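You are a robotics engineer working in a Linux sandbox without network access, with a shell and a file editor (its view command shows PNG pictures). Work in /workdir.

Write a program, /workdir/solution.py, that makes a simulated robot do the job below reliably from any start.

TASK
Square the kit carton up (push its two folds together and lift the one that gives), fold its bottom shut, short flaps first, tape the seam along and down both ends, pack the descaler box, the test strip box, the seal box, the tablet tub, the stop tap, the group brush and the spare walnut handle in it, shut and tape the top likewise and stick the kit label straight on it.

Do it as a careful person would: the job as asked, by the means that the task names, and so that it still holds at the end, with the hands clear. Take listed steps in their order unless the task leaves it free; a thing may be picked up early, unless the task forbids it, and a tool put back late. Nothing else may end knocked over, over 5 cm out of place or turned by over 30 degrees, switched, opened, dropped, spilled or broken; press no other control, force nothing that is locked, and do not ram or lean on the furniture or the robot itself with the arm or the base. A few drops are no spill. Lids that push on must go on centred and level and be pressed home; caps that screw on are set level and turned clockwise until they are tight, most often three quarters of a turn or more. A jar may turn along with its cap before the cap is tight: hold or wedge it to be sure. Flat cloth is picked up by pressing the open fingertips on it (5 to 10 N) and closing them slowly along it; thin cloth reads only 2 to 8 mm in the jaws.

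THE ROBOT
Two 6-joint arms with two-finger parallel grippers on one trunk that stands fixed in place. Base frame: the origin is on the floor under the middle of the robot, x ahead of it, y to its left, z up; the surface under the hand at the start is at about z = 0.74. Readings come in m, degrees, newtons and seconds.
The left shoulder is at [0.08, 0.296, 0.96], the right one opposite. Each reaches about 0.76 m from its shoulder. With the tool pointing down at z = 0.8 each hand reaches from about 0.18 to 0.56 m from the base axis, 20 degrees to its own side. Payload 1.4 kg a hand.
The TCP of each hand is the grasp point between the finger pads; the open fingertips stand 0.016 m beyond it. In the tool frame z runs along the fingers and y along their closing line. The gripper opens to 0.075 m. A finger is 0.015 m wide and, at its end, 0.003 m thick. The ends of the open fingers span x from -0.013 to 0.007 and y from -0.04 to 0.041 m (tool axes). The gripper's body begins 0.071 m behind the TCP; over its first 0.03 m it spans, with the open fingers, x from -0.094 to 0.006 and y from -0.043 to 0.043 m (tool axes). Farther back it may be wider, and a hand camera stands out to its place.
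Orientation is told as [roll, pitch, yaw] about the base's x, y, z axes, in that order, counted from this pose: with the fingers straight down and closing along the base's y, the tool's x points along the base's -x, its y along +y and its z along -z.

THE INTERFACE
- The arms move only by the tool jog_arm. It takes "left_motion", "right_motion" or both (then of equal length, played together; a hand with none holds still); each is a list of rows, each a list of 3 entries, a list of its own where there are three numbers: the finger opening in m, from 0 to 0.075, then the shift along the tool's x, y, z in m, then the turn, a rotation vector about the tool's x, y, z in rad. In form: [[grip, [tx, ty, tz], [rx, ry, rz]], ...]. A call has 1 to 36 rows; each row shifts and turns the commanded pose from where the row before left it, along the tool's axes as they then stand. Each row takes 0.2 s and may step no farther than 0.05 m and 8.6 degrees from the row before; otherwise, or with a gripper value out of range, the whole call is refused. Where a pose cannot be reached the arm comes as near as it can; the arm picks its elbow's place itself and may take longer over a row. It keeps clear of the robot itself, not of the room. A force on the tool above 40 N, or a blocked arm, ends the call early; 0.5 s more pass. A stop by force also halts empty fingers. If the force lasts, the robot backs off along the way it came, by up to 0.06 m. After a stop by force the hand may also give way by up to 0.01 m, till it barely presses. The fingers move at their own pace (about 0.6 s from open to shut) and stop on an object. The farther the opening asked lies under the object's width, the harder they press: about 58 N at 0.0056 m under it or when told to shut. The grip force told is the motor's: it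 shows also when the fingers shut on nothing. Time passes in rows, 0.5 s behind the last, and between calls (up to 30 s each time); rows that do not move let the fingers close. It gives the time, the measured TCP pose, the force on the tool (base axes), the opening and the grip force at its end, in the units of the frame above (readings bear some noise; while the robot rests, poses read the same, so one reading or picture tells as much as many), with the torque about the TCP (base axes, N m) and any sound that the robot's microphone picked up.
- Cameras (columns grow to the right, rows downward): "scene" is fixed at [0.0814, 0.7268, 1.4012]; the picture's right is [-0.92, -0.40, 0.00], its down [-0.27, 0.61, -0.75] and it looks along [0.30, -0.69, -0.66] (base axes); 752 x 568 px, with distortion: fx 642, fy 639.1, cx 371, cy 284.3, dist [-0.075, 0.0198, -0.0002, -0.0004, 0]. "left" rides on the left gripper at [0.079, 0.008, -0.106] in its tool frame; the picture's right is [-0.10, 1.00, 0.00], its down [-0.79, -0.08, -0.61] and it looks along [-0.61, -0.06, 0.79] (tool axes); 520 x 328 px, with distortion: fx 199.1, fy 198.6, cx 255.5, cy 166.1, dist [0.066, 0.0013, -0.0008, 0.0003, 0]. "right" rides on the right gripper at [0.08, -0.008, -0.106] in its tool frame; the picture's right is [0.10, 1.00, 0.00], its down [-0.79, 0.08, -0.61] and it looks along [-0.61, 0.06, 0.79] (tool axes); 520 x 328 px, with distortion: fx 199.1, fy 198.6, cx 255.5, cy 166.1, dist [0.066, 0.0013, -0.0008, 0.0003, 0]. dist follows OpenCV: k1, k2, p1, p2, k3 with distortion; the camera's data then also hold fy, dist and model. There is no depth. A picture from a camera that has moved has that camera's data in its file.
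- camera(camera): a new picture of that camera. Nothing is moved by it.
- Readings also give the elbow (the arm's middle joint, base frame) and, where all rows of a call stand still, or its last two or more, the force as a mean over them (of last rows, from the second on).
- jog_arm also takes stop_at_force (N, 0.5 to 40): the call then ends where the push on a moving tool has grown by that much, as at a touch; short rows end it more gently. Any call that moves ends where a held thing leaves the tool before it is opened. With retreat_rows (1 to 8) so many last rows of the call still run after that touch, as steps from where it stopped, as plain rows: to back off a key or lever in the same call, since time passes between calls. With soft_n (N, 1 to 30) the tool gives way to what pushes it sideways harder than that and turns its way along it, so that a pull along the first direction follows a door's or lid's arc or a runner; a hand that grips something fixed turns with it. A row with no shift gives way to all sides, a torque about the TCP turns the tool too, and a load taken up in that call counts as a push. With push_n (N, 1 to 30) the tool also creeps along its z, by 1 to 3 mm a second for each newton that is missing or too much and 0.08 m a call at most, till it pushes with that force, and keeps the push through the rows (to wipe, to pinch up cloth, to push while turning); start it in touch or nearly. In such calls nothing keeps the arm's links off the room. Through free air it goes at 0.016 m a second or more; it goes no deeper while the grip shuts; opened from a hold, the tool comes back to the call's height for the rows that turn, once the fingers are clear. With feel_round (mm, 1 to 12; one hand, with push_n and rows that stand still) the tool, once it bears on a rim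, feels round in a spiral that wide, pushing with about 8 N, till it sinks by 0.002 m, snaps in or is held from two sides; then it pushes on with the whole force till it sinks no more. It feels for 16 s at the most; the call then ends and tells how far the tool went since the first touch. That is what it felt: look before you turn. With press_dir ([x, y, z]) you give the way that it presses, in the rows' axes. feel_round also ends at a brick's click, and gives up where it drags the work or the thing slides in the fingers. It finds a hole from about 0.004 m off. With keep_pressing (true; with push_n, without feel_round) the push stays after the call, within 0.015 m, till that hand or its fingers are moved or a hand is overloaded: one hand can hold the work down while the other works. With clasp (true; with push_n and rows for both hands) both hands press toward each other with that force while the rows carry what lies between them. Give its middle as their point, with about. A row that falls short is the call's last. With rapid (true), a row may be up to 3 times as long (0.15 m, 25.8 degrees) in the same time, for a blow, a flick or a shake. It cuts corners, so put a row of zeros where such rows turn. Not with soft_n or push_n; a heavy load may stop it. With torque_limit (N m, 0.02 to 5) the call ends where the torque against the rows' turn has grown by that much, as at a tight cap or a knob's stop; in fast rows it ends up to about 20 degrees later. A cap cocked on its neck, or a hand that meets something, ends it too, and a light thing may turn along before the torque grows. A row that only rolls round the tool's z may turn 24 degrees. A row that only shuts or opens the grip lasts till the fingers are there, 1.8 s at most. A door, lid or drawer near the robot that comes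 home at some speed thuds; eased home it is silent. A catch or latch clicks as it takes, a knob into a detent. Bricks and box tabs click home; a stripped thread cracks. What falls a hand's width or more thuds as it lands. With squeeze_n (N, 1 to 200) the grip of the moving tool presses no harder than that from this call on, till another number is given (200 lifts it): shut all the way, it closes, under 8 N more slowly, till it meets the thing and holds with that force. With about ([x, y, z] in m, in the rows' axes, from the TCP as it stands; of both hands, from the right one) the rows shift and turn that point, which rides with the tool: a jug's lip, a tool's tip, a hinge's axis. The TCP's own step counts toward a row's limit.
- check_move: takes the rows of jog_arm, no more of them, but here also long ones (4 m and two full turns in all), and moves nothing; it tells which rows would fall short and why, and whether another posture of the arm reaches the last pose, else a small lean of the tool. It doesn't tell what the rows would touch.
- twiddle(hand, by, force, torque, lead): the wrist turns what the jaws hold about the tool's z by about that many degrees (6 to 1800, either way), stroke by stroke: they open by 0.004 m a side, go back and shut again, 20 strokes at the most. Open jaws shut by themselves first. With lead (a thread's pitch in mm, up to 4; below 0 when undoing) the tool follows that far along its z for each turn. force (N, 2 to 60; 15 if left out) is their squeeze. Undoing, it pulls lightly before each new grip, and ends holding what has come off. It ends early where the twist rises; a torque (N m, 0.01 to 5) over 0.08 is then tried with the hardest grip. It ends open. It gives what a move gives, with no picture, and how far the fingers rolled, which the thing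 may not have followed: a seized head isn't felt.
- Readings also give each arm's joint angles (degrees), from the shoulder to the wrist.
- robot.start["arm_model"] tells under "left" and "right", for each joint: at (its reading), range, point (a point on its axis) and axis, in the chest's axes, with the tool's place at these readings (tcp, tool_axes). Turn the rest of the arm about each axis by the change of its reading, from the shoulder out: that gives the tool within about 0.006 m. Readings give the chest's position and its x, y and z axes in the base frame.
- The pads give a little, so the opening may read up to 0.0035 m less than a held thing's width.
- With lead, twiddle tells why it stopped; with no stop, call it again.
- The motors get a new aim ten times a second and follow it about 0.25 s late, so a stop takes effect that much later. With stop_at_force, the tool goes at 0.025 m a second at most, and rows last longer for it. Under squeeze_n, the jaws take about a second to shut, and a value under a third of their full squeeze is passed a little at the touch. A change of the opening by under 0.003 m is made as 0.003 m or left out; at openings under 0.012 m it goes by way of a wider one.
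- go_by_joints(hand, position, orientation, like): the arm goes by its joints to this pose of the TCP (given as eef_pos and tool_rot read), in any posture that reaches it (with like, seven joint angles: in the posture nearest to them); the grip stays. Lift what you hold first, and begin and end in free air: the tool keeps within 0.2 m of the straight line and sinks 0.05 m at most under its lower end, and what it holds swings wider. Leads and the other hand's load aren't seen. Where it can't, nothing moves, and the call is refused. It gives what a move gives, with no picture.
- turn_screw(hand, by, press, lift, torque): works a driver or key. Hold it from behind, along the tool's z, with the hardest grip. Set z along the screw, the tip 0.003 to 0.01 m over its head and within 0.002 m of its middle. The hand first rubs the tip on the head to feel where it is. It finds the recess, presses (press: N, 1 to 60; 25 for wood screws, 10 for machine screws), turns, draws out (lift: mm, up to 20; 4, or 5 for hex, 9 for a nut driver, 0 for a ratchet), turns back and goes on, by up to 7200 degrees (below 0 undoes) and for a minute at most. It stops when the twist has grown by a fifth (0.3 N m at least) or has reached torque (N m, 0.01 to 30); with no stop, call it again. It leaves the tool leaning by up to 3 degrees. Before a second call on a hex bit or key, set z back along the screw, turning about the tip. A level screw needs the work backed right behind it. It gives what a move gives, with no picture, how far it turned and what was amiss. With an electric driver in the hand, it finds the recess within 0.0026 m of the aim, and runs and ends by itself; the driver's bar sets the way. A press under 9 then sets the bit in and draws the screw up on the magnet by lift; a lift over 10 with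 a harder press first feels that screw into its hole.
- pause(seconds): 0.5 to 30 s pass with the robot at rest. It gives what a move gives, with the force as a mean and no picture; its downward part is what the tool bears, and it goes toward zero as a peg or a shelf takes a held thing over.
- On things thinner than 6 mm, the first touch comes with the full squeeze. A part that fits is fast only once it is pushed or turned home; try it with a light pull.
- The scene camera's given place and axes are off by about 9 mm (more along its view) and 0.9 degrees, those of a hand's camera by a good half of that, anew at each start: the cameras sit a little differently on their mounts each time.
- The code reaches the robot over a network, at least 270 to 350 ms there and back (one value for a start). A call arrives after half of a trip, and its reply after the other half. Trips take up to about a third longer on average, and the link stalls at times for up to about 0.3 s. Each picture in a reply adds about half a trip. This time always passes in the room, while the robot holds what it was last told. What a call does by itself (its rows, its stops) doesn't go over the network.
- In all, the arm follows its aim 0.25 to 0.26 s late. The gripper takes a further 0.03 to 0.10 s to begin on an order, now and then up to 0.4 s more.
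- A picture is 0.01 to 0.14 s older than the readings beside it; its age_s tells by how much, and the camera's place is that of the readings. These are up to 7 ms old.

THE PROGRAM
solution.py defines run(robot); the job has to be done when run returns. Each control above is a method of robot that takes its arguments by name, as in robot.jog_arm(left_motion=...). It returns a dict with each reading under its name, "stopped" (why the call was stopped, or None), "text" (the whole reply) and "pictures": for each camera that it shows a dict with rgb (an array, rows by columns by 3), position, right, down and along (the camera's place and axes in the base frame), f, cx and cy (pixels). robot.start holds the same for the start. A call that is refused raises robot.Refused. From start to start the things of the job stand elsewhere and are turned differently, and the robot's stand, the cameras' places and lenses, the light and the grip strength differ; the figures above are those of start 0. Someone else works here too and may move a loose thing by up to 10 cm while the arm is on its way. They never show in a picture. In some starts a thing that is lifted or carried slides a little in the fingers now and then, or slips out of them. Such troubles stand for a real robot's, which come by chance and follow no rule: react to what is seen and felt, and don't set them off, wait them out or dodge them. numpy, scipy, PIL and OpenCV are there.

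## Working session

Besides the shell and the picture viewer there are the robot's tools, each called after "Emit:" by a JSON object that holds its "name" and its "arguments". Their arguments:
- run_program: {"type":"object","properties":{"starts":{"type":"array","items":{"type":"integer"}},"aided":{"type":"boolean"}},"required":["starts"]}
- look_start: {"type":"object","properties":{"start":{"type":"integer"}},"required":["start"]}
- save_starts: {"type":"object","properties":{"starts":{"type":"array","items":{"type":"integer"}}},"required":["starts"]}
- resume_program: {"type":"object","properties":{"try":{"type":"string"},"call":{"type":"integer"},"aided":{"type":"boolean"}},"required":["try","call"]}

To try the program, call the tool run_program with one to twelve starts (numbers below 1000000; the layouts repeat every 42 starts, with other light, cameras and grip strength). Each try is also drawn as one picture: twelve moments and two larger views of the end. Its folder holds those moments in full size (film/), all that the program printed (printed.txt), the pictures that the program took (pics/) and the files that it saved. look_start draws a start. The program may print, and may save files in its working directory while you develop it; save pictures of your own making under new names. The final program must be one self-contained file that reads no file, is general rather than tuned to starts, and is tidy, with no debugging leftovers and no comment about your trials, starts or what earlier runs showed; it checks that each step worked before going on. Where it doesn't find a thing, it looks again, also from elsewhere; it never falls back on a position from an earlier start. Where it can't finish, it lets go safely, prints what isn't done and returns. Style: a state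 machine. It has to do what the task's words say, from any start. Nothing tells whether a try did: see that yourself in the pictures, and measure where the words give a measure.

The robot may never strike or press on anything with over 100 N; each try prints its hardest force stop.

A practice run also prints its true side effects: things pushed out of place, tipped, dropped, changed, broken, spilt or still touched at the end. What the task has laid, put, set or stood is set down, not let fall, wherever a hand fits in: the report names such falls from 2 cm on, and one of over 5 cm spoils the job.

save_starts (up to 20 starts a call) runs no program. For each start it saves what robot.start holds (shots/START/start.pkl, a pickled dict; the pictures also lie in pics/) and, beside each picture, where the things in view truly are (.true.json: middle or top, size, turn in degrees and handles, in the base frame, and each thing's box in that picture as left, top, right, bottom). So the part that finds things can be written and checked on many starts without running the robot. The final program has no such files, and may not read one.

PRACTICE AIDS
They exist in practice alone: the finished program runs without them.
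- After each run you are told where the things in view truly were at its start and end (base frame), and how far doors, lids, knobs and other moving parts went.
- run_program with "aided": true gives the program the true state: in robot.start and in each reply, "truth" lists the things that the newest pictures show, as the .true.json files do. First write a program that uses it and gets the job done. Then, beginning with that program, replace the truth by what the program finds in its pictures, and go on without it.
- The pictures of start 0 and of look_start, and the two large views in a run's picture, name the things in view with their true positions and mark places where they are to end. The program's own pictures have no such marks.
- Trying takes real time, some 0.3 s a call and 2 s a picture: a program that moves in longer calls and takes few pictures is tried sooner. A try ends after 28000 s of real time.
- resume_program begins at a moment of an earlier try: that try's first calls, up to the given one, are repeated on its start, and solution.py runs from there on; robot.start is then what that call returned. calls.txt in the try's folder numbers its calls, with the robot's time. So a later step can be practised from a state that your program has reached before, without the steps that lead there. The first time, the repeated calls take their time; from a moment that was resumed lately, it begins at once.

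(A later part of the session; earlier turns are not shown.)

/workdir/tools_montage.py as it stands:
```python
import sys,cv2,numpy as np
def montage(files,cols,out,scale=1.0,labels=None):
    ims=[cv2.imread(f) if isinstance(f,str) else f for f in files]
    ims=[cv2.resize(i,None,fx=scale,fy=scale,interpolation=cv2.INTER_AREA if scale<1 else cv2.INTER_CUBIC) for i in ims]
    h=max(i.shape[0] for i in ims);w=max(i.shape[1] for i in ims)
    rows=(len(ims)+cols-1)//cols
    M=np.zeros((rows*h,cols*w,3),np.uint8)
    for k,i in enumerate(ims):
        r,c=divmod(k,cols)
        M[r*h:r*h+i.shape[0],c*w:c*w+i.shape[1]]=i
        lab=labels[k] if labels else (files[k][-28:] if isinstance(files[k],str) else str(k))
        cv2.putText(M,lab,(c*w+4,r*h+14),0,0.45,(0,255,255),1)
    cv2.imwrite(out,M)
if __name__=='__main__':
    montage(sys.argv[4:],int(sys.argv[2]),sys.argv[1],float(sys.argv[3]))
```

```bash
cd /workdir && cat src/motion.py src/survey.py
```

```text
# ---------------------------------------------------------------- moving the arms

class Hand:
    """What is known of one hand: where it is meant to be and what it was last told."""

    def __init__(self, name, start):
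        self.name = name
        self.drawn, self.arm = Arm(name), TrueArm(name)
        self.holds, self.held, self.load = None, NO_BALLS, (0.0, np.zeros(3))
        self.grip = min(OPEN, float(start[name + "_finger_gap"]))
        self.read(start)
        self.restart()

    def read(self, reply):
        rot = Rot.from_euler("xyz", reply[self.name + "_tool_rot"], degrees=True).as_matrix() @ DOWN
        self.reading = Pose(vec(*reply[self.name + "_eef_pos"]), rot)
        self.q = self.drawn.inverse(self.reading)
        if self.q is None:
            self.q = np.delete(vec(*reply[self.name + "_joint angles"]), 2)
        self.gap = reply[self.name + "_finger_gap"]

    def restart(self):
        """Takes up from where the hand has come to rest."""
        self.command, self.wanted = self.reading, self.q
        self.bias, self.drift, self.torque = np.zeros((3, 6))
        self.aim, self.unsure = self.pose, False

    def reckon(self):
        """Works out from the joints what the arm is following, since it has not taken a command as given."""
        self.command = self.command_for(self.q, self.torque_at(self.q, replace(self.pose, wrench=self.aim.wrench)))

    @property
    def pose(self):
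        return self.arm.forward(self.q - GIVE * self.torque)

    def torque_at(self, q, pose):
        weight, middle = self.load
        return self.arm.jacobian(q) @ pose.pushing(weight * Z, pose.p + pose.R @ middle).wrench

    def command_for(self, q, torque):
        return self.drawn.forward(np.clip(q + torque / STIFFNESS + FRICTION * self.drift + self.bias, LOW + 0.5, HIGH - 0.5))

    def ask(self, pose):
        """The command that makes the soft joints come to rest at this pose, with its wrench and their friction."""
        q = self.arm.solve(pose)
        self.torque = self.torque_at(q, pose)
        q = q + GIVE * self.torque
        self.drift = np.clip(self.drift + (q - self.wanted) / 0.3, -1, 1)
        self.aim, self.wanted = replace(pose, grip=None), q
        return self.command_for(q, self.torque).opened(pose.grip)

    def rows(self, commands):
        rows = []
        for to in commands:
            p, R = self.command.p, self.command.R
            self.grip = self.grip if to.grip is None else float(to.grip)
            rows.append([self.grip, (R.T @ (to.p - p)).tolist(), rotvec(R.T @ to.R).tolist()])
            self.command = to
        return rows

    def correct(self, gain, most):
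        """Asks the joints for more where they have fallen behind, up to a force of about `most`."""
        bias = self.bias + gain * (self.wanted - self.q)
        levers = norm(self.arm.jacobian(self.q)[:, :3]) + 0.03
        self.bias = bias / max(1.0, (np.abs(bias) * STIFFNESS / levers).max() / most)

    def balls(self, q=None):
        return arm_balls(self.arm, self.q if q is None else q, hand_balls(max(self.grip, self.gap), self.held))


class Rig:
    """The two arms, moved along paths of true poses."""

    def __init__(self, robot):
        self.robot = robot
        self.reply = robot.start
        self.hands = {name: Hand(name, robot.start) for name in HANDS}
        self.left, self.right = self.hands.values()
        self.heard = ""

    def obstacles(self, without=()):
        return []

    def take(self, reply):
        self.reply = reply
        self.heard += " " + str(reply.get("heard") or "")
        for hand in self.hands.values():
            hand.read(reply)
        return reply

    def other(self, hand):
        return self.hands[OTHER[hand.name]]

    def send(self, commands, carrying, options):
        """Sends the commands of one or both hands in as many rows and calls as they take.
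        Unless something is carried, a thing that leaves the fingers does not end the move."""
        while len(next(iter(commands.values()))):
            steps = {hand: [] for hand in commands}
            for together in zip(*commands.values()):
                legs = [(steps[hand][-1] if steps[hand] else hand.command, to) for hand, to in zip(commands, together)]
                count = max(len(line(*leg, 0.049, 8.5)) for leg in legs)
                for hand, leg in zip(commands, legs):
                    steps[hand] += line(*leg, count=count)
            motion = {hand.name + "_motion": hand.rows(steps[hand][:36]) for hand in commands}
            reply = self.take(self.robot.jog_arm(**motion, **options))
            stopped, done = reply["stopped"], 36
            if stopped and (carrying or "left the tool" not in stopped):
                for hand in commands:
                    hand.restart()
                raise Trouble(f"the move was stopped: {stopped}")
            if stopped:
                done = int(re.search(r"row (\d+)", stopped).group(1))
            for hand in commands:
                if stopped:
                    hand.command = hand.reading
                elif f"{hand.name} hand out of reach" in reply["text"]:
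                    hand.unsure = True
                    hand.reckon()
            commands = {hand: steps[hand][done:] for hand in commands}

    def play(self, paths, carrying=False, **options):
        """Runs a path for one or both hands; the shorter one waits at its end."""
        n = max(map(len, paths.values()))
        self.send({hand: [hand.ask(pose) for pose in list(path) + [path[-1]] * (n - len(path))]
                   for hand, path in paths.items()}, carrying, options)

    def move(self, hand, *poses, step=0.03, turn_step=7.0, **options):
        """Straight lines through these poses."""
        corners = (hand.aim,) + poses
        self.play({hand: sum((line(a, b, step, turn_step) for a, b in zip(corners, poses)), [])}, **options)

    def both(self, poses, count=None, **options):
        """A straight line for each hand, at the same time."""
        count = count or max(len(line(hand.aim, pose)) for hand, pose in poses.items())
        self.play({hand: line(hand.aim, pose, count=count) for hand, pose in poses.items()}, **options)

    def track(self, paths, chunk=2, most=12.0, within=1.0, **options):
        """Follows the paths in short calls, and after each makes up for what has held the hands back.
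        At the end it goes on with that for a while, till they are so near to their aim."""
        count = max(map(len, paths.values()))
        for k in range(0, count + 4 * chunk, chunk):
            if k >= count and all(norm(hand.pose.p - hand.aim.p) < within for hand in paths):
                return
            self.play({hand: path[k:k + chunk] or path[-1:] for hand, path in paths.items()}, **options)
            for hand in paths:
                hand.correct(0.7, most)

    def settle(self, *hands, within=0.0015, **options):
        """Brings hands that hang free closer to their aim."""
        for _ in range(3):
            off = [hand for hand in hands if norm(hand.pose.p - hand.aim.p) > within and hand.arm.reach(hand.aim) > 1]
            if not off:
                return
            for hand in off:
                hand.correct(0.8, 4.0)
            self.play({hand: [hand.aim] for hand in off}, **options)

    def set_grip(self, hand, gap, **options):
        self.play({hand: [hand.aim.opened(gap)]}, **options)

    def room(self, hand, q, without=()):
        """The free room round an arm at these joint angles."""
        return clearance(*hand.balls(q), STAND + self.obstacles(without), self.other(hand).balls())

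    def ease(self, paths, without=(), gap=0.0, floor=-1.0, touch=0.0):
        """The least margin that these poses of one or both hands leave, to obstacles and, at 2.5 mm a degree,
        to the joints' limits. Once it is under `floor`, it isn't worked out further. Obstacles count as `touch` smaller."""
        least, angles = 0.04, {}
        for hand, poses in paths.items():
            least = min([least] + [hand.arm.reach(pose) / 400 for pose in poses])
            if least < max(floor, -0.1):
                return least
            angles[hand] = np.array([hand.arm.inverse(pose) for pose in poses])
        obstacles, balls = [(middle, axes, half - touch) for middle, axes, half in self.obstacles(without)], None
        for hand, q in angles.items():
            own = arm_balls(hand.arm, q, hand_balls(gap, hand.held))
            least, balls = min(least, clearance(*own, STAND + obstacles, balls, low=True, sunk=touch).min()), own
        return least

    def easiest(self, choices, paths_of, cost=lambda choice: 0.0, **options):
        """The choice whose poses leave the most margin, less its cost; and that margin."""
        best, worth, margin = None, -1.0, -1.0
        for choice in sorted(choices, key=cost):
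            if 0.04 - cost(choice) <= worth:
                break
            ease = self.ease(paths_of(choice), floor=worth + cost(choice), **options)
            if ease - cost(choice) > worth:
                best, worth, margin = choice, ease - cost(choice), ease
        if best is None:
            raise Trouble("there is no room for the next move")
        return best, margin

    def swing(self, hand, pose, without=(), **options):
        """Takes a hand to this pose through free air."""
        qa, qb = hand.arm.solve(hand.aim), hand.arm.solve(pose)
        corners = find_way(qa, qb, lambda q: self.room(hand, q, without))
        if corners is None:
            raise Trouble(f"no free way for the {hand.name} arm")
        path = []
        for a, b in zip(corners, corners[1:]):
            for n in range(1, 200):
                p, R = hand.arm.chain(np.linspace(a, b, n + 1))[:2]
                turns = np.degrees(norm(rotvec(R[1:] @ R[:-1].transpose(0, 2, 1))))
                if norm(np.diff(p, axis=0)).max() < 0.04 and turns.max() < 8:
                    break
            path += [Pose(*at) for at in zip(p[1:], R[1:])]
            path.append(path[-1])
        hand.bias = np.zeros(6)
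        self.play({hand: path[:-2] + [pose]}, **options)
        if hand.unsure:
            self.pause(0.5)
            hand.reckon()
            hand.unsure = False
            self.play({hand: [pose]}, **options)

    def pause(self, seconds):
        self.take(self.robot.pause(seconds=seconds))


# ---------------------------------------------------------------- looking

def parked(hand):
    return Pose(vec(0.27, 0.42 * hand.arm.side, 0.99), DOWN)


class Watcher(Rig):
    """The robot with what it has seen of the table."""

    def __init__(self, robot):
        super().__init__(robot)
        self.calibration = Calibration()
        self.table_tones, self.edges = {}, None
        self.carton, self.or_else = None, []
        self.items = kit_items()
        self.gun, self.label, self.leaflet = tools()

    def standing_about(self, without=()):
        return [thing for thing in (self.gun, self.label, self.leaflet, *self.items)
                if thing.at is not None and thing not in without]

    def obstacles(self, without=()):
        if self.carton is None:
            return [block(vec(0.6, 0), 0, (0.9, 1.6, 0.1)), block(vec(0.82, 0), 0, (0.4, 1.0, 0.32))]
        blocks = [thing.block() for thing in self.standing_about(without)]
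        if "opening" in without:
            return blocks + self.carton.panels()[::3] + self.carton.panels()[1::3]
        return blocks + [self.carton.block()] * ("carton" not in without)

    def on_the_table(self, points, inside=0.0):
        return ((points[..., :2] > self.edges[0] + inside) & (points[..., :2] < self.edges[1] - inside)).all(-1)

    def picture(self, hand=None):
        name = hand.name if hand else "scene"
        picture = Picture(self.take({**self.reply, "heard": None, **self.robot.camera(camera=name)})["pictures"][name], hand)
        self.calibration.apply([picture])
        for other in self.hands.values():
            if other is not hand:
                middles, radii = other.balls()
                picture.hide(middles[0], radii)
        if name in self.table_tones:
            classify(picture, self.table_tones[name])
        return picture

    def park(self, *hands):
        for hand in hands:
            self.swing(hand, parked(hand))

    def make_way(self, hand, aside=0.25):
        """Parks the other arm, unless it is so far on its own side."""
        other = self.other(hand)
        if other.aim.p[1] * other.arm.side < aside and not other.holds:
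            self.park(other)

    def tour(self, hand, poses):
        """Pictures from these poses, taken in a short order."""
        pictures, poses = [], list(poses)
        while poses:
            pose = poses.pop(int(np.argmin([joint_distance(hand.q, hand.arm.solve(pose)) for pose in poses])))
            self.swing(hand, pose)
            self.pause(0.5)
            pictures.append(self.picture(hand))
        return pictures

    def overview(self, hand):
        """Poses from which a hand's camera shows its half of the table."""
        s = hand.arm.side
        return [view_of(on_table((x, s * y)), 0.36, s * azimuth, elevation) for x, y, azimuth, elevation in
                ((0.28, 0.0, -40, 72), (0.48, 0.0, -30, 65), (0.6, 0.22, -10, 60), (0.3, 0.3, 0, 76), (0.45, 0.45, 20, 68))]

    def calibrate(self):
        """Looks at the room from many postures and learns from it where cameras and hands truly are."""
        self.park(self.left, self.right)
        pictures = [self.picture()]
        chance = np.random.default_rng(int(self.reply["time_s"] // 60) + 1)
        for hand in self.hands.values():
            poses = self.overview(hand)
            while len(poses) < 16:
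                target = chance.uniform((0.45, -0.25, TABLE), (0.85, 0.25, 0.95))
                way = target - chance.uniform((0.15, -0.15, 0.92), (0.55, 0.5, 1.25)) * [1, hand.arm.side, 1]
                pose = view_of(target, norm(way), bearing(way), np.degrees(np.arcsin(-way[2] / norm(way))), chance.uniform(-100, 100))
                if hand.arm.reach(pose) > 8 and self.room(hand, hand.arm.inverse(pose))[0] > 0.04:
                    poses.append(pose)
            pictures += self.tour(hand, poses)
            self.park(hand)
        if self.calibration.fit(pictures) < 1000:
            raise Trouble("the cameras could not be calibrated")
        for hand in self.hands.values():
            hand.arm = self.calibration.arm(hand.name)
            hand.aim = hand.arm.forward(hand.wanted)
        for name in Calibration.PLACE:
            self.table_tones[name] = table_tone([picture for picture in pictures if picture.name == name])
        for picture in pictures:
            classify(picture, self.table_tones[picture.name])
        self.edges = table_edges(pictures)
        return pictures

    def spot(self, thing, pictures, near=vec(0.5, 0), within=0.6):
        """Whether the pictures show a thing round this place. If so, it is known to be there."""
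        big = [other.block() for other in self.standing_about([thing]) if other not in self.items]

        def allowed(points):
            return np.all([self.on_the_table(points, -0.02)] + [distance_to(points, obstacle) > 0 for obstacle in big], 0)
        return thing.find(pictures, near, within, allowed)

    def seek(self, *things, pictures=()):
        """Finds things wherever they are, if need be in new pictures from all round."""
        missing = [thing for thing in things if not (pictures and self.spot(thing, pictures))]
        pictures = []
        for hand in self.hands.values():
            if missing and not len(hand.held):
                poses = [pose + (self.clear_height() - min(pose.tip[2], self.clear_height())) * Z for pose in self.overview(hand)]
                pictures += self.tour(hand, [pose for pose in poses if self.ease({hand: [pose]}) > 0.005])
                self.park(hand)
                missing = [thing for thing in missing if not (pictures and self.spot(thing, pictures))]
        if missing:
            raise Trouble("not found: " + ", ".join(thing.name for thing in missing))

    def clear_height(self):
        return TABLE + 0.05 + (self.carton.block()[2][2] if self.carton else 0.1)

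    def take_view(self, hand, points, farthest=0.4, aside=0.12):
        """Takes a hand, so far to its own side of them, to where its camera shows these points."""
        self.make_way(hand, 0.0)
        s, middle = hand.arm.side, (points.min(0) + points.max(0)) / 2
        poses = {choice: view_of(middle + s * choice[0] * Y, farthest - choice[1], -s * choice[2], choice[3], dip=choice[4])
                 for choice in product((0.0, 0.12), (0, 0.05, 0.1), range(-45, 91, 15), (38, 50, 62, 74), (14, 24))}
        choices = [choice for choice, pose in poses.items() if s * (pose.p - middle)[1] > aside]
        choice, _ = self.easiest(choices, lambda choice: {hand: [poses[choice]]}, gap=OPEN, cost=lambda choice:
                                 0.05 * (1 - in_view(poses[choice], points)) + choice[1] / 20 + abs(choice[3] - 62) / 4000)
        self.swing(hand, poses[choice].opened(OPEN))

    def look_for(self, hand, thing):
        """Looks for a thing round the place where it was, and then everywhere."""
        self.take_view(hand, thing.block()[0] + thing.size[2] * Z + CORNERS * vec(0.1, 0.1, 0), 0.34, aside=-1.0)
        self.pause(0.5)
        if not self.spot(thing, [self.picture(hand), self.picture()], thing.at, 0.13):
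            self.seek(thing)

    def see_carton(self):
        """Looks at the carton from both sides: it is as expected, or else like the other guess that fits best."""
        expected = [self.carton, *self.or_else]
        pictures, hands = [], [hand for hand in self.hands.values() if not hand.holds]
        for attempt, farthest in enumerate((0.4, 0.5, 0.45)):
            for hand in hands:
                self.take_view(hand, np.vstack(self.carton.parts()), farthest)
            self.pause(0.5)
            pictures = pictures[-3:] + [self.picture(hand) for hand in (*hands, None)]
            guesses = [*expected, *(guess.sought(pictures) for guess in expected if attempt)]
            fits = [guess.fitted(pictures) for guess in guesses]
            carton, fit = max(fits, key=lambda pair: pair[1].support * (1.012 if pair is fits[0] else 1.0))
            agreement = fit.agreement * min(fit.views, 1.0)
            if agreement > 0.65:
                self.carton = carton
            if agreement > 0.8:
                self.or_else = []
                return pictures
        raise Trouble("the carton does not look as it should")
```

```bash
cd /workdir && cat src/carry.py; cat ov.sh lg.sh v.sh
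```

```text
# ---------------------------------------------------------------- carrying things

LEANS = (0, -15, 15, -28, 28, -36, 36, -43, 42, -50)


def hovering(pose, share=1.0):
    return pose.ahead(-0.04 * share) + 0.035 * share * Z


@dataclass(frozen=True, eq=False)
class Grasp:
    """The tool's pose in a thing's axes, the opening to come with, and how far the shutting jaws turn the thing."""
    pose: Pose
    gap: float
    twist: float = 0.0

    def at(self, at, yaw):
        return Pose(at + turn(Z, yaw) @ self.pose.p, turn(Z, yaw) @ self.pose.R)


def grasp_of(thing, spin, lean=0.0, tilt=0.0, twist=0.0, slide=0.0):
    """Unspun, the camera is toward the thing's x. A lean points the fingers toward the camera's side, a tilt sideways."""
    R = turn(Z, spin) @ turn(Y, -lean) @ turn(X, tilt) @ tool_axes(-Z, X)
    gap = min((thing.width + 0.02 * abs(sin(twist))) / cos(twist) + 0.022, OPEN)
    lowest = 0.003 + max(0.007 * sin(-lean), 0.013 * sin(lean)) + gap / 2 * abs(sin(tilt))
    return Grasp(Pose(vec(thing.hold[0] + slide, 0, max(thing.hold[1], lowest) - FINGERTIP * R[2, 2]), R), gap, twist)


def spins(thing):
    return range(0, 360, 30 if len(thing.yaws) == 1 else 180)


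def outline(thing, at, yaw):
    """Points all over the patch of table that a thing covers."""
    xs, ys = (np.linspace(-size / 2, size / 2, int(size / 0.015) + 2) for size in thing.size[:2])
    return at + (grid(xs, ys, -TABLE).reshape(-1, 3) + thing.offset) @ turn(Z, yaw).T


def balls_of(thing, grasp):
    """Balls that cover a held thing, in the tool's axes."""
    balls = thing.balls
    if balls is None:
        radius = max(thing.size[2] / 2, 0.016)
        xs, ys = (np.linspace(-1, 1, int(size / 0.04) + 1) * max(size / 2 - 0.6 * radius, 0) * (size > 0.04) for size in thing.size[:2])
        balls = np.array([[x, y, thing.size[2] / 2, radius] for x in xs for y in ys])
    return np.c_[(balls[:, :3] - grasp.pose.p) @ grasp.pose.R, balls[:, 3]]


class Carrier(Watcher):
    """The robot as it picks things up and sets them down."""

    def grasp_ease(self, hand, thing, grasp, at, yaw):
        pose = grasp.at(at, yaw)
        return self.ease({hand: [pose, hovering(pose)]}, [thing], grasp.gap, floor=0.0, touch=0.008)

    def grasps(self, hand, thing, at, yaw, tilts=(0,), leans=LEANS, slides=(0,), most=8):
        """Ways in which a hand can take a thing at this place, the plainest first."""
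        twist = np.interp(thing.width, (0.013, 0.03, 0.05), (45, 33, 12)) * (len(thing.yaws) > 1)
        ways = product(spins(thing), leans, tilts, sorted({0, -twist, twist}), {slide * (thing.size[0] > 0.09) for slide in slides})
        rated = []
        for way in sorted(ways, key=lambda way: abs(way[1]) + 2 * abs(way[2]) + 30 * (way[3] != 0) + 500 * abs(way[4])):
            grasp = grasp_of(thing, *way)
            rated.append((min(self.grasp_ease(hand, thing, grasp, at, yaw + grasp.twist), 0.008), grasp))
            if sum(ease == 0.008 for ease, _ in rated) == most:
                break
        return [grasp for ease, grasp in sorted(rated, key=lambda pair: -pair[0])[:most] if ease > 0]

    def free_places(self, thing, xs, ys, yaws, keep_out):
        """Places on the table where a thing would lie clear of all others."""
        others = [other.block() for other in self.standing_about([thing])]
        for yaw in yaws:
            middles = grid(xs, ys).reshape(-1, 3)
            points = middles[:, None] + outline(thing, np.zeros(3), yaw)
            gap = np.min([distance_to(points, obstacle) - 0.022 for obstacle in others]
                         + [distance_to(points, obstacle) for obstacle in keep_out + STAND], (0, 2))
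            yield from ((at, yaw) for at in middles[(gap > 0) & self.on_the_table(points, 0.012).all(-1)])

    def take_up(self, hand, thing, grasp):
        """Picks a thing up; returns False if it turns out to lie elsewhere or the grip fails."""
        at, yaw = thing.at, thing.yaw
        above = lambda share=1.0: hovering(grasp.at(thing.at, thing.yaw + grasp.twist), share).opened(grasp.gap)
        self.make_way(hand)
        self.swing(hand, above())
        self.pause(0.5)
        if not thing.confirm([self.picture(camera) for camera in ((hand, None) if thing is self.gun else (hand,))]):
            self.look_for(hand, thing)
            thing.yaw = yaw + wrap(thing.yaw - yaw, thing.yaws.stop) * (len(thing.yaws) > 1)
            if norm(thing.at - at) > 0.012 or abs(thing.yaw - yaw) > 12:
                return False
            self.swing(hand, above())
        pose = above(0.0).opened(None)
        self.move(hand, above(0.6))
        self.settle(hand)
        self.move(hand, pose, step=0.012)
        gripped = lambda: thing.fills(hand.gap)
        if norm(hand.pose.p - pose.p) < 0.008:
            self.set_grip(hand, 0.0, squeeze_n=thing.squeeze)
        if gripped():
            hand.load = thing.weight, (vec(*(thing.offset + np.zeros(3))[:2], thing.size[2] / 2) - grasp.pose.p) @ grasp.pose.R
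            self.move(hand, pose, pose + 0.012 * Z, step=0.004)
        if not gripped():
            self.move(hand, pose, step=0.006)
            self.let_go(hand, grasp.gap)
            self.move(hand, hovering(pose))
            self.look_for(hand, thing)
            thing.misses += norm(thing.at - at) < 0.02
            return False
        hand.holds, hand.held, hand.taken_from = (thing, grasp), balls_of(thing, grasp), (thing.at, thing.yaw + grasp.twist)
        thing.at = None
        self.move(hand, hovering(pose, 0.6), step=0.012, carrying=True)
        return True

    def let_go(self, hand, gap):
        hand.holds, hand.held, hand.load = None, NO_BALLS, (0.0, np.zeros(3))
        self.play({hand: [hand.aim.slack(), hand.aim.slack().opened(gap)]})

    def set_down(self, hand, at, yaw):
        thing, grasp = hand.holds
        pose = grasp.at(at, yaw)
        self.swing(hand, hovering(pose, 0.6), carrying=True)
        self.settle(hand, within=0.003, carrying=True)
        self.move(hand, pose + 0.01 * Z, step=0.012, carrying=True)
        self.move(hand, pose, step=0.004)
        self.let_go(hand, min(thing.width + 0.016, OPEN))
        thing.at, thing.yaw = at, yaw
        self.move(hand, hovering(pose), step=0.02)

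    def carry(self, hand, thing, places, ways, suits=lambda at, yaw: True):
        """Takes a thing, by one of the grasps that ways() gives, to the first of these places that the hand
        gets it to and that suits. Returns False if there is none."""
        for _ in range(5):
            grasps = ways()
            grasps = grasps[thing.misses % max(len(grasps), 1):]
            needs = [min(0.008, self.grasp_ease(hand, thing, grasp, thing.at, thing.yaw + grasp.twist) - 0.001) for grasp in grasps]
            plans = ((grasp, at, yaw) for at, yaw in places for grasp, need in zip(grasps, needs)
                     if self.grasp_ease(hand, thing, grasp, at, yaw) > need)
            plan = next((plan for plan in plans if suits(*plan[1:])), None)
            if plan is None:
                return False
            if self.take_up(hand, thing, plan[0]):
                self.set_down(hand, *plan[1:])
                thing.misses = 0
                return True
        raise Trouble(f"the {thing.name} could not be picked up")

    def at_hand(self, thing, at, yaw, leans=(0, -15, 15, -28)):
        """Whether the left hand can take a thing from this place without leaning much."""
        return any(self.grasp_ease(self.left, thing, grasp_of(thing, spin, lean), at, yaw) > 0.012
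                   for lean in leans for spin in spins(thing))

    def move_one(self, things, keep_out, *leans):
        """Takes one of these items to a handy place on the left, outside of these zones, or failing that to any
        place that the left hand gets to. The right hand passes on what the left one cannot take."""
        xs, ys, yaws = np.arange(0.2, 0.72, 0.015), np.arange(-0.1, 0.58, 0.015), range(-180, 180, 30)
        shoulder, things = self.left.arm.base, sorted(things, key=lambda thing: -thing.at[1])
        tiers = (((0,), (0,), leans), ((0,), (0,), [LEANS]), ((0, -10, 10), (0, -0.03, 0.03), [LEANS]), ((-18, 18, -28, 28), (0, -0.03, 0.03), [LEANS]))
        for (tilts, slides, handy), thing in product(tiers, things):
            hand = next((hand for hand in self.hands.values() if self.grasps(hand, thing, thing.at, thing.yaw, tilts, LEANS, slides, 1)), None)
            if hand is None:
                continue
            places = list(self.free_places(thing, xs, ys, yaws, keep_out if hand is self.left else [self.carton.block()]))
            if hand is self.left:
                places.sort(key=lambda place: max(norm((place[0] - shoulder)[:2]), 0.42) - 0.5 * place[0][1] + 0.3 * place[0][0])
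            else:
                places = sorted((place for place in places if place[0][1] > thing.at[1] + 0.04),
                                key=lambda place: norm(place[0] - vec(0.4, 0.1, TABLE)))[:600]
            if self.carry(hand, thing, places, lambda: self.grasps(hand, thing, thing.at, thing.yaw, tilts, LEANS, slides),
                          lambda at, yaw: self.at_hand(thing, at, yaw, *handy)):
                return
        raise Trouble("no way to move the " + things[0].name)

    def put_aside(self, keep_out):
        """Takes away the items that lie in these zones or out of the left hand's reach."""
        for _ in range(3 * len(self.items)):
            amiss = [thing for thing in self.standing_about() if thing in self.items and
                     (min(distance_to(outline(thing, thing.at, thing.yaw), zone).min() for zone in keep_out) < -0.006
                      or not (norm((thing.at - self.left.arm.base)[:2]) < 0.5 or self.at_hand(thing, thing.at, thing.yaw, LEANS)))]
            if not amiss:
                return
            self.move_one(amiss, keep_out)
        raise Trouble("the table could not be cleared")

#!/bin/bash
# ov.sh RUN START...: states and troubles in short
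r=$1;shift
for s in "$@"; do echo -n "[$s] "; grep -E "^==|Trouble|Error|to do|GIVE" /workdir/runs/${r}_start$s/log.txt | sed -E 's/the move was stopped: stopped in row [0-9]+//; s/_flaps//; s/the force on the tool passed its limit at//; s/\(the readings.*//; s/; the commanded.*//' | awk '/^==/{if($4==l){n++}else{if(n>1)printf "x%d",n; printf " %s:%s",$2,$4;n=1};l=$4;next}{if(n>1)printf "x%d",n;n=0;l="";sub(/Trouble in [a-z_]*: */,"");printf " <%s>",substr($0,1,48)}END{print ""}' | sed -E 's/ 0:survey//' | cut -c1-${W:-900}; done
#!/bin/bash
# lg.sh RUN START [from call] [to call]: log without routine lines
awk -v a=${3:-0} -v b=${4:-99999} '{n=($1=="=="?$2:$1)} n+0>0{cur=n+0} cur>=a && cur<=b' /workdir/runs/$1_start$2/log.txt | grep -vE "${X:-conf .* True|took True| set \[|pin -?0}" | cut -c1-${W:-150}
#!/bin/bash
# v.sh out cols scale glob...   montage from the newest run (or $R)
R=${R:-$(ls -d /workdir/runs/* | sort -V | tail -1)}; o=$1; c=$2; s=$3; shift 3
cd $R; python3 /workdir/tools_montage.py /workdir/tmp/$o.png $c $s $(for g in "$@"; do ls $g; done)
```

```bash
cd /workdir && W=1500 ./ov.sh 085 5 7 10 45 44 8 11 4
```

```text
[5]  101:clear 239:place_flatx3 280:loosen 307:square 320:place_flat 326:stand_up 333:place_flat 339:fold_short 360:crease_short 379:bend_long 416:press_long 443:take_gun 453:tape_seam 519:lay_gun 526:check_tape 538:turn_overx4 585:packx9 735:fold_short 759:crease_short 778:bend_long 813:press_long 840:take_gun 850:tape_seam 922:lay_gun <(right hand): the arm was blocked> 925:recover 941:check_tape 953:take_gunx2 974:tape_seam 1045:lay_gun <(right hand):  51 N > 1058:recover 1067:check_tape 1079:take_gun <TypeError: unsupported operand type(s) for +: 'N> <unsupported operand type(s) for +: 'NoneType' an> 1079:recover 1087:take_gun <TypeError: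 unsupported operand type(s) for +: 'N> <unsupported operand type(s) for +: 'NoneType' an> 1087:recover 1095:take_gun <TypeError: unsupported operand type(s) for +: 'N> <unsupported operand type(s) for +: 'NoneType' an> 1095:recover 1103:take_gun <TypeError: unsupported operand type(s) for +: 'N> <unsupported operand type(s) for +: 'NoneType' an> 1103:recover 1111:take_gun <TypeError: unsupported operand type(s) for +: 'N> <unsupported operand type(s) for +: 'NoneType' an> 1111:recover 1119:take_gun <TypeError: unsupported operand type(s) for +: 'N> <unsupported operand type(s) for +: 'NoneType' an> 1119:recover <to do ['fold and tape the top', 'stick the label>
[7]  101:clear 227:place_flatx2 249:loosen 275:square 287:place_flat 293:stand_up 300:place_flat 306:fold_short 327:crease_short 346:bend_long 386:press_long 414:take_gun 426:tape_seam 490:lay_gun 499:check_tape 511:take_gun 522:tape_seam 586:lay_gun 593:check_tape 605:take_gun 616:tape_seam 684:lay_gun 692:check_tape 704:turn_overx4 744:packx8 896:fold_short 920:crease_short 940:bend_long 977:press_long 1004:take_gunx2 1033:tape_seam <(right hand): the arm was blocked> 1094:recover 1113:check_tape 1127:take_gunx2 1148:tape_seam <(right hand): the arm was blocked> 1211:recover 1230:check_tape 1244:take_gunx2 1266:tape_seam <(right hand): the arm was blocked> 1329:recover 1347:check_tape 1361:take_gunx2 1382:tape_seam <(right hand): the arm was blocked> 1443:recover 1461:check_tape 1475:take_gunx2 <no place for the tape gun> 1485:recover <GIVE UP> 1493:give_up 1495:return_gun <no way to put the tape gun back> 1495:recover 1503:return_gun <no way to put the tape gun back> 1503:recover 1511:return_gun <no way to put the tape gun back> 1511:recover <to do ['fold and tape the top', 'stick the label>
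[10]  101:clear 317:place_flatx2 342:loosen 368:square 381:place_flat 387:stand_up 396:place_flat 402:fold_short 425:crease_short 445:bend_long 481:press_long 509:take_gun 519:tape_seam 586:lay_gun 595:check_tape 607:turn_overx4 647:packx10 822:fold_short 843:crease_short 861:bend_long 895:press_long 922:take_gun 934:tape_seam 1005:lay_gun 1017:check_tape 1029:take_gun 1042:tape_seam 1115:lay_gun <(right hand): the arm was blocked> 1119:recover <(right hand):  40 N > 1127:recover 1136:check_tape 1148:take_gun <TypeError: unsupported operand type(s) for +: 'N> <unsupported operand type(s) for +: 'NoneType' an> 1148:recover 1156:take_gun <TypeError: unsupported operand type(s) for +: 'N> <unsupported operand type(s) for +: 'NoneType' an> 1156:recover 1164:take_gun <TypeError: unsupported operand type(s) for +: 'N> <unsupported operand type(s) for +: 'NoneType' an> 1164:recover 1172:take_gun <TypeError: unsupported operand type(s) for +: 'N> <unsupported operand type(s) for +: 'NoneType' an> 1172:recover 1180:take_gun <TypeError: unsupported operand type(s) for +: 'N> <unsupported operand type(s) for +: 'NoneType' an> 1180:recover 1188:take_gun <TypeError: unsupported operand type(s) for +: 'N> <unsupported operand type(s) for +: 'NoneType' an> 1188:recover <to do ['fold and tape the top', 'stick the label>
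[45]  101:clear 230:place_flatx3 277:loosen 302:square 316:place_flat 322:stand_up 329:place_flat 335:fold_short 357:crease_short 376:bend_long 399:crease_short 417:bend_long 439:crease_short 457:bend_long 492:press_long 519:take_gun 530:tape_seam 593:lay_gun 602:check_tape 614:turn_overx4 657:packx10 833:fold_short 855:crease_short 876:bend_long 913:press_long 940:take_gun 950:tape_seam 1022:lay_gun 1034:check_tape 1046:take_gun 1059:tape_seam <(right hand): the arm was blocked> 1122:recover 1141:check_tape 1155:take_gunx2 1175:tape_seam <(right hand): the arm was blocked> 1237:recover 1256:check_tape 1270:take_gun 1284:tape_seam <(right hand): the arm was blocked> 1346:recover 1365:check_tape 1397:take_gunx5 <GIVE UP> 1483:give_up 1485:return_gun <no way to put the tape gun back> 1485:recover 1493:return_gun <no way to put the tape gun back> 1493:recover 1501:return_gun <no way to put the tape gun back> 1501:recover 1509:return_gun <no way to put the tape gun back> 1509:recover 1517:return_gun <no way to put the tape gun back> 1517:recover <to do ['fold and tape the top', 'stick the label>
[44]  101:clear 225:place_flatx2 246:loosen 271:square 284:place_flat 290:stand_up 298:place_flat 304:fold_short 326:crease_short 347:bend_long 384:press_long 411:take_gun 423:tape_seam 492:lay_gun 500:check_tape 512:turn_overx6 594:packx11 783:fold_short 807:crease_short 828:bend_long 865:press_long 891:take_gun 901:tape_seam <(right hand): the held thing left the tool> 902:recover 926:check_tape 932:take_gun <no place for the tape gun> 932:recover 940:take_gun <no place for the tape gun> 940:recover 948:take_gun <no place for the tape gun> 948:recover 956:take_gun <no place for the tape gun> 956:recover 964:take_gun <no place for the tape gun> 964:recover 972:take_gun <no place for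 the tape gun> 972:recover 980:take_gun <no place for the tape gun> 980:recover <to do ['fold and tape the top', 'stick the label>
[8]  101:clear <(left hand): the held thing left the tool> 205:recover 226:clear 257:place_flatx3 298:loosen 335:place_flatx2 357:loosen 381:square 393:place_flat 399:stand_up 406:place_flat 412:fold_short 435:crease_short 453:bend_long 476:crease_short 494:bend_long 518:crease_short 538:bend_long 556:press_long 583:take_gun 596:tape_seam 664:lay_gun 673:check_tape 685:take_gun 699:tape_seam 764:lay_gun 773:check_tape 785:take_gun 798:tape_seam 861:lay_gun 871:check_tape 883:take_gun 895:tape_seam 963:lay_gun 972:check_tape 984:take_gun 996:tape_seam 1061:lay_gun 1070:check_tape 1082:take_gun 1095:tape_seam <the roller has slipped off the top> 1136:recover 1155:check_tape 1169:turn_overx2 <(left hand):  46 N > 1198:recover 1211:turn_overx2 <(left hand): the arm was blocked (arm near the o> 1246:recover 1256:turn_overx2 <(left hand): the arm was blocked (arm near the o> 1291:recover 1300:turn_overx2 <(left hand): the arm was blocked (arm near the o> 1335:recover 1344:turn_over <GIVE UP> 1372:give_up 1374:return_gunx2 1404:withdraw <to do ['pack the items', 'fold and tape the top'>
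[11]  101:clear <the spare walnut handle could not be picked up> 267:recover 275:clear 344:place_flat 350:loosen 376:square 390:place_flat 396:stand_up 406:place_flat 412:fold_short 439:crease_short 458:bend_long 493:press_long 522:take_gun 532:tape_seam 597:lay_gun 607:check_tape 619:take_gun 630:tape_seam 697:lay_gun 704:check_tape 716:take_gun 728:tape_seam 797:lay_gun 805:check_tape 817:take_gun 828:tape_seam <the roller has slipped off the top> 869:recover 888:check_tape 902:turn_overx6 <(left hand):  40 N > 1012:recover 1022:turn_overx3 <GIVE UP> 1085:give_up 1087:return_gunx2 1114:withdraw <to do ['pack the items', 'fold and tape the top'>
[4]  101:clear 210:place_flatx3 247:loosen 273:square 287:place_flat 293:stand_up 301:place_flat 307:fold_short 330:crease_short 349:bend_long 386:press_long 413:take_gun 426:tape_seam 493:lay_gun 502:check_tape 514:take_gun 525:tape_seam <the roller has slipped off the top> 544:recover 570:check_tape 596:take_gunx8 <GIVE UP> 722:give_up 724:return_gunx2 744:withdraw <to do ['fold and tape the bottom', 'pack the ite>
```

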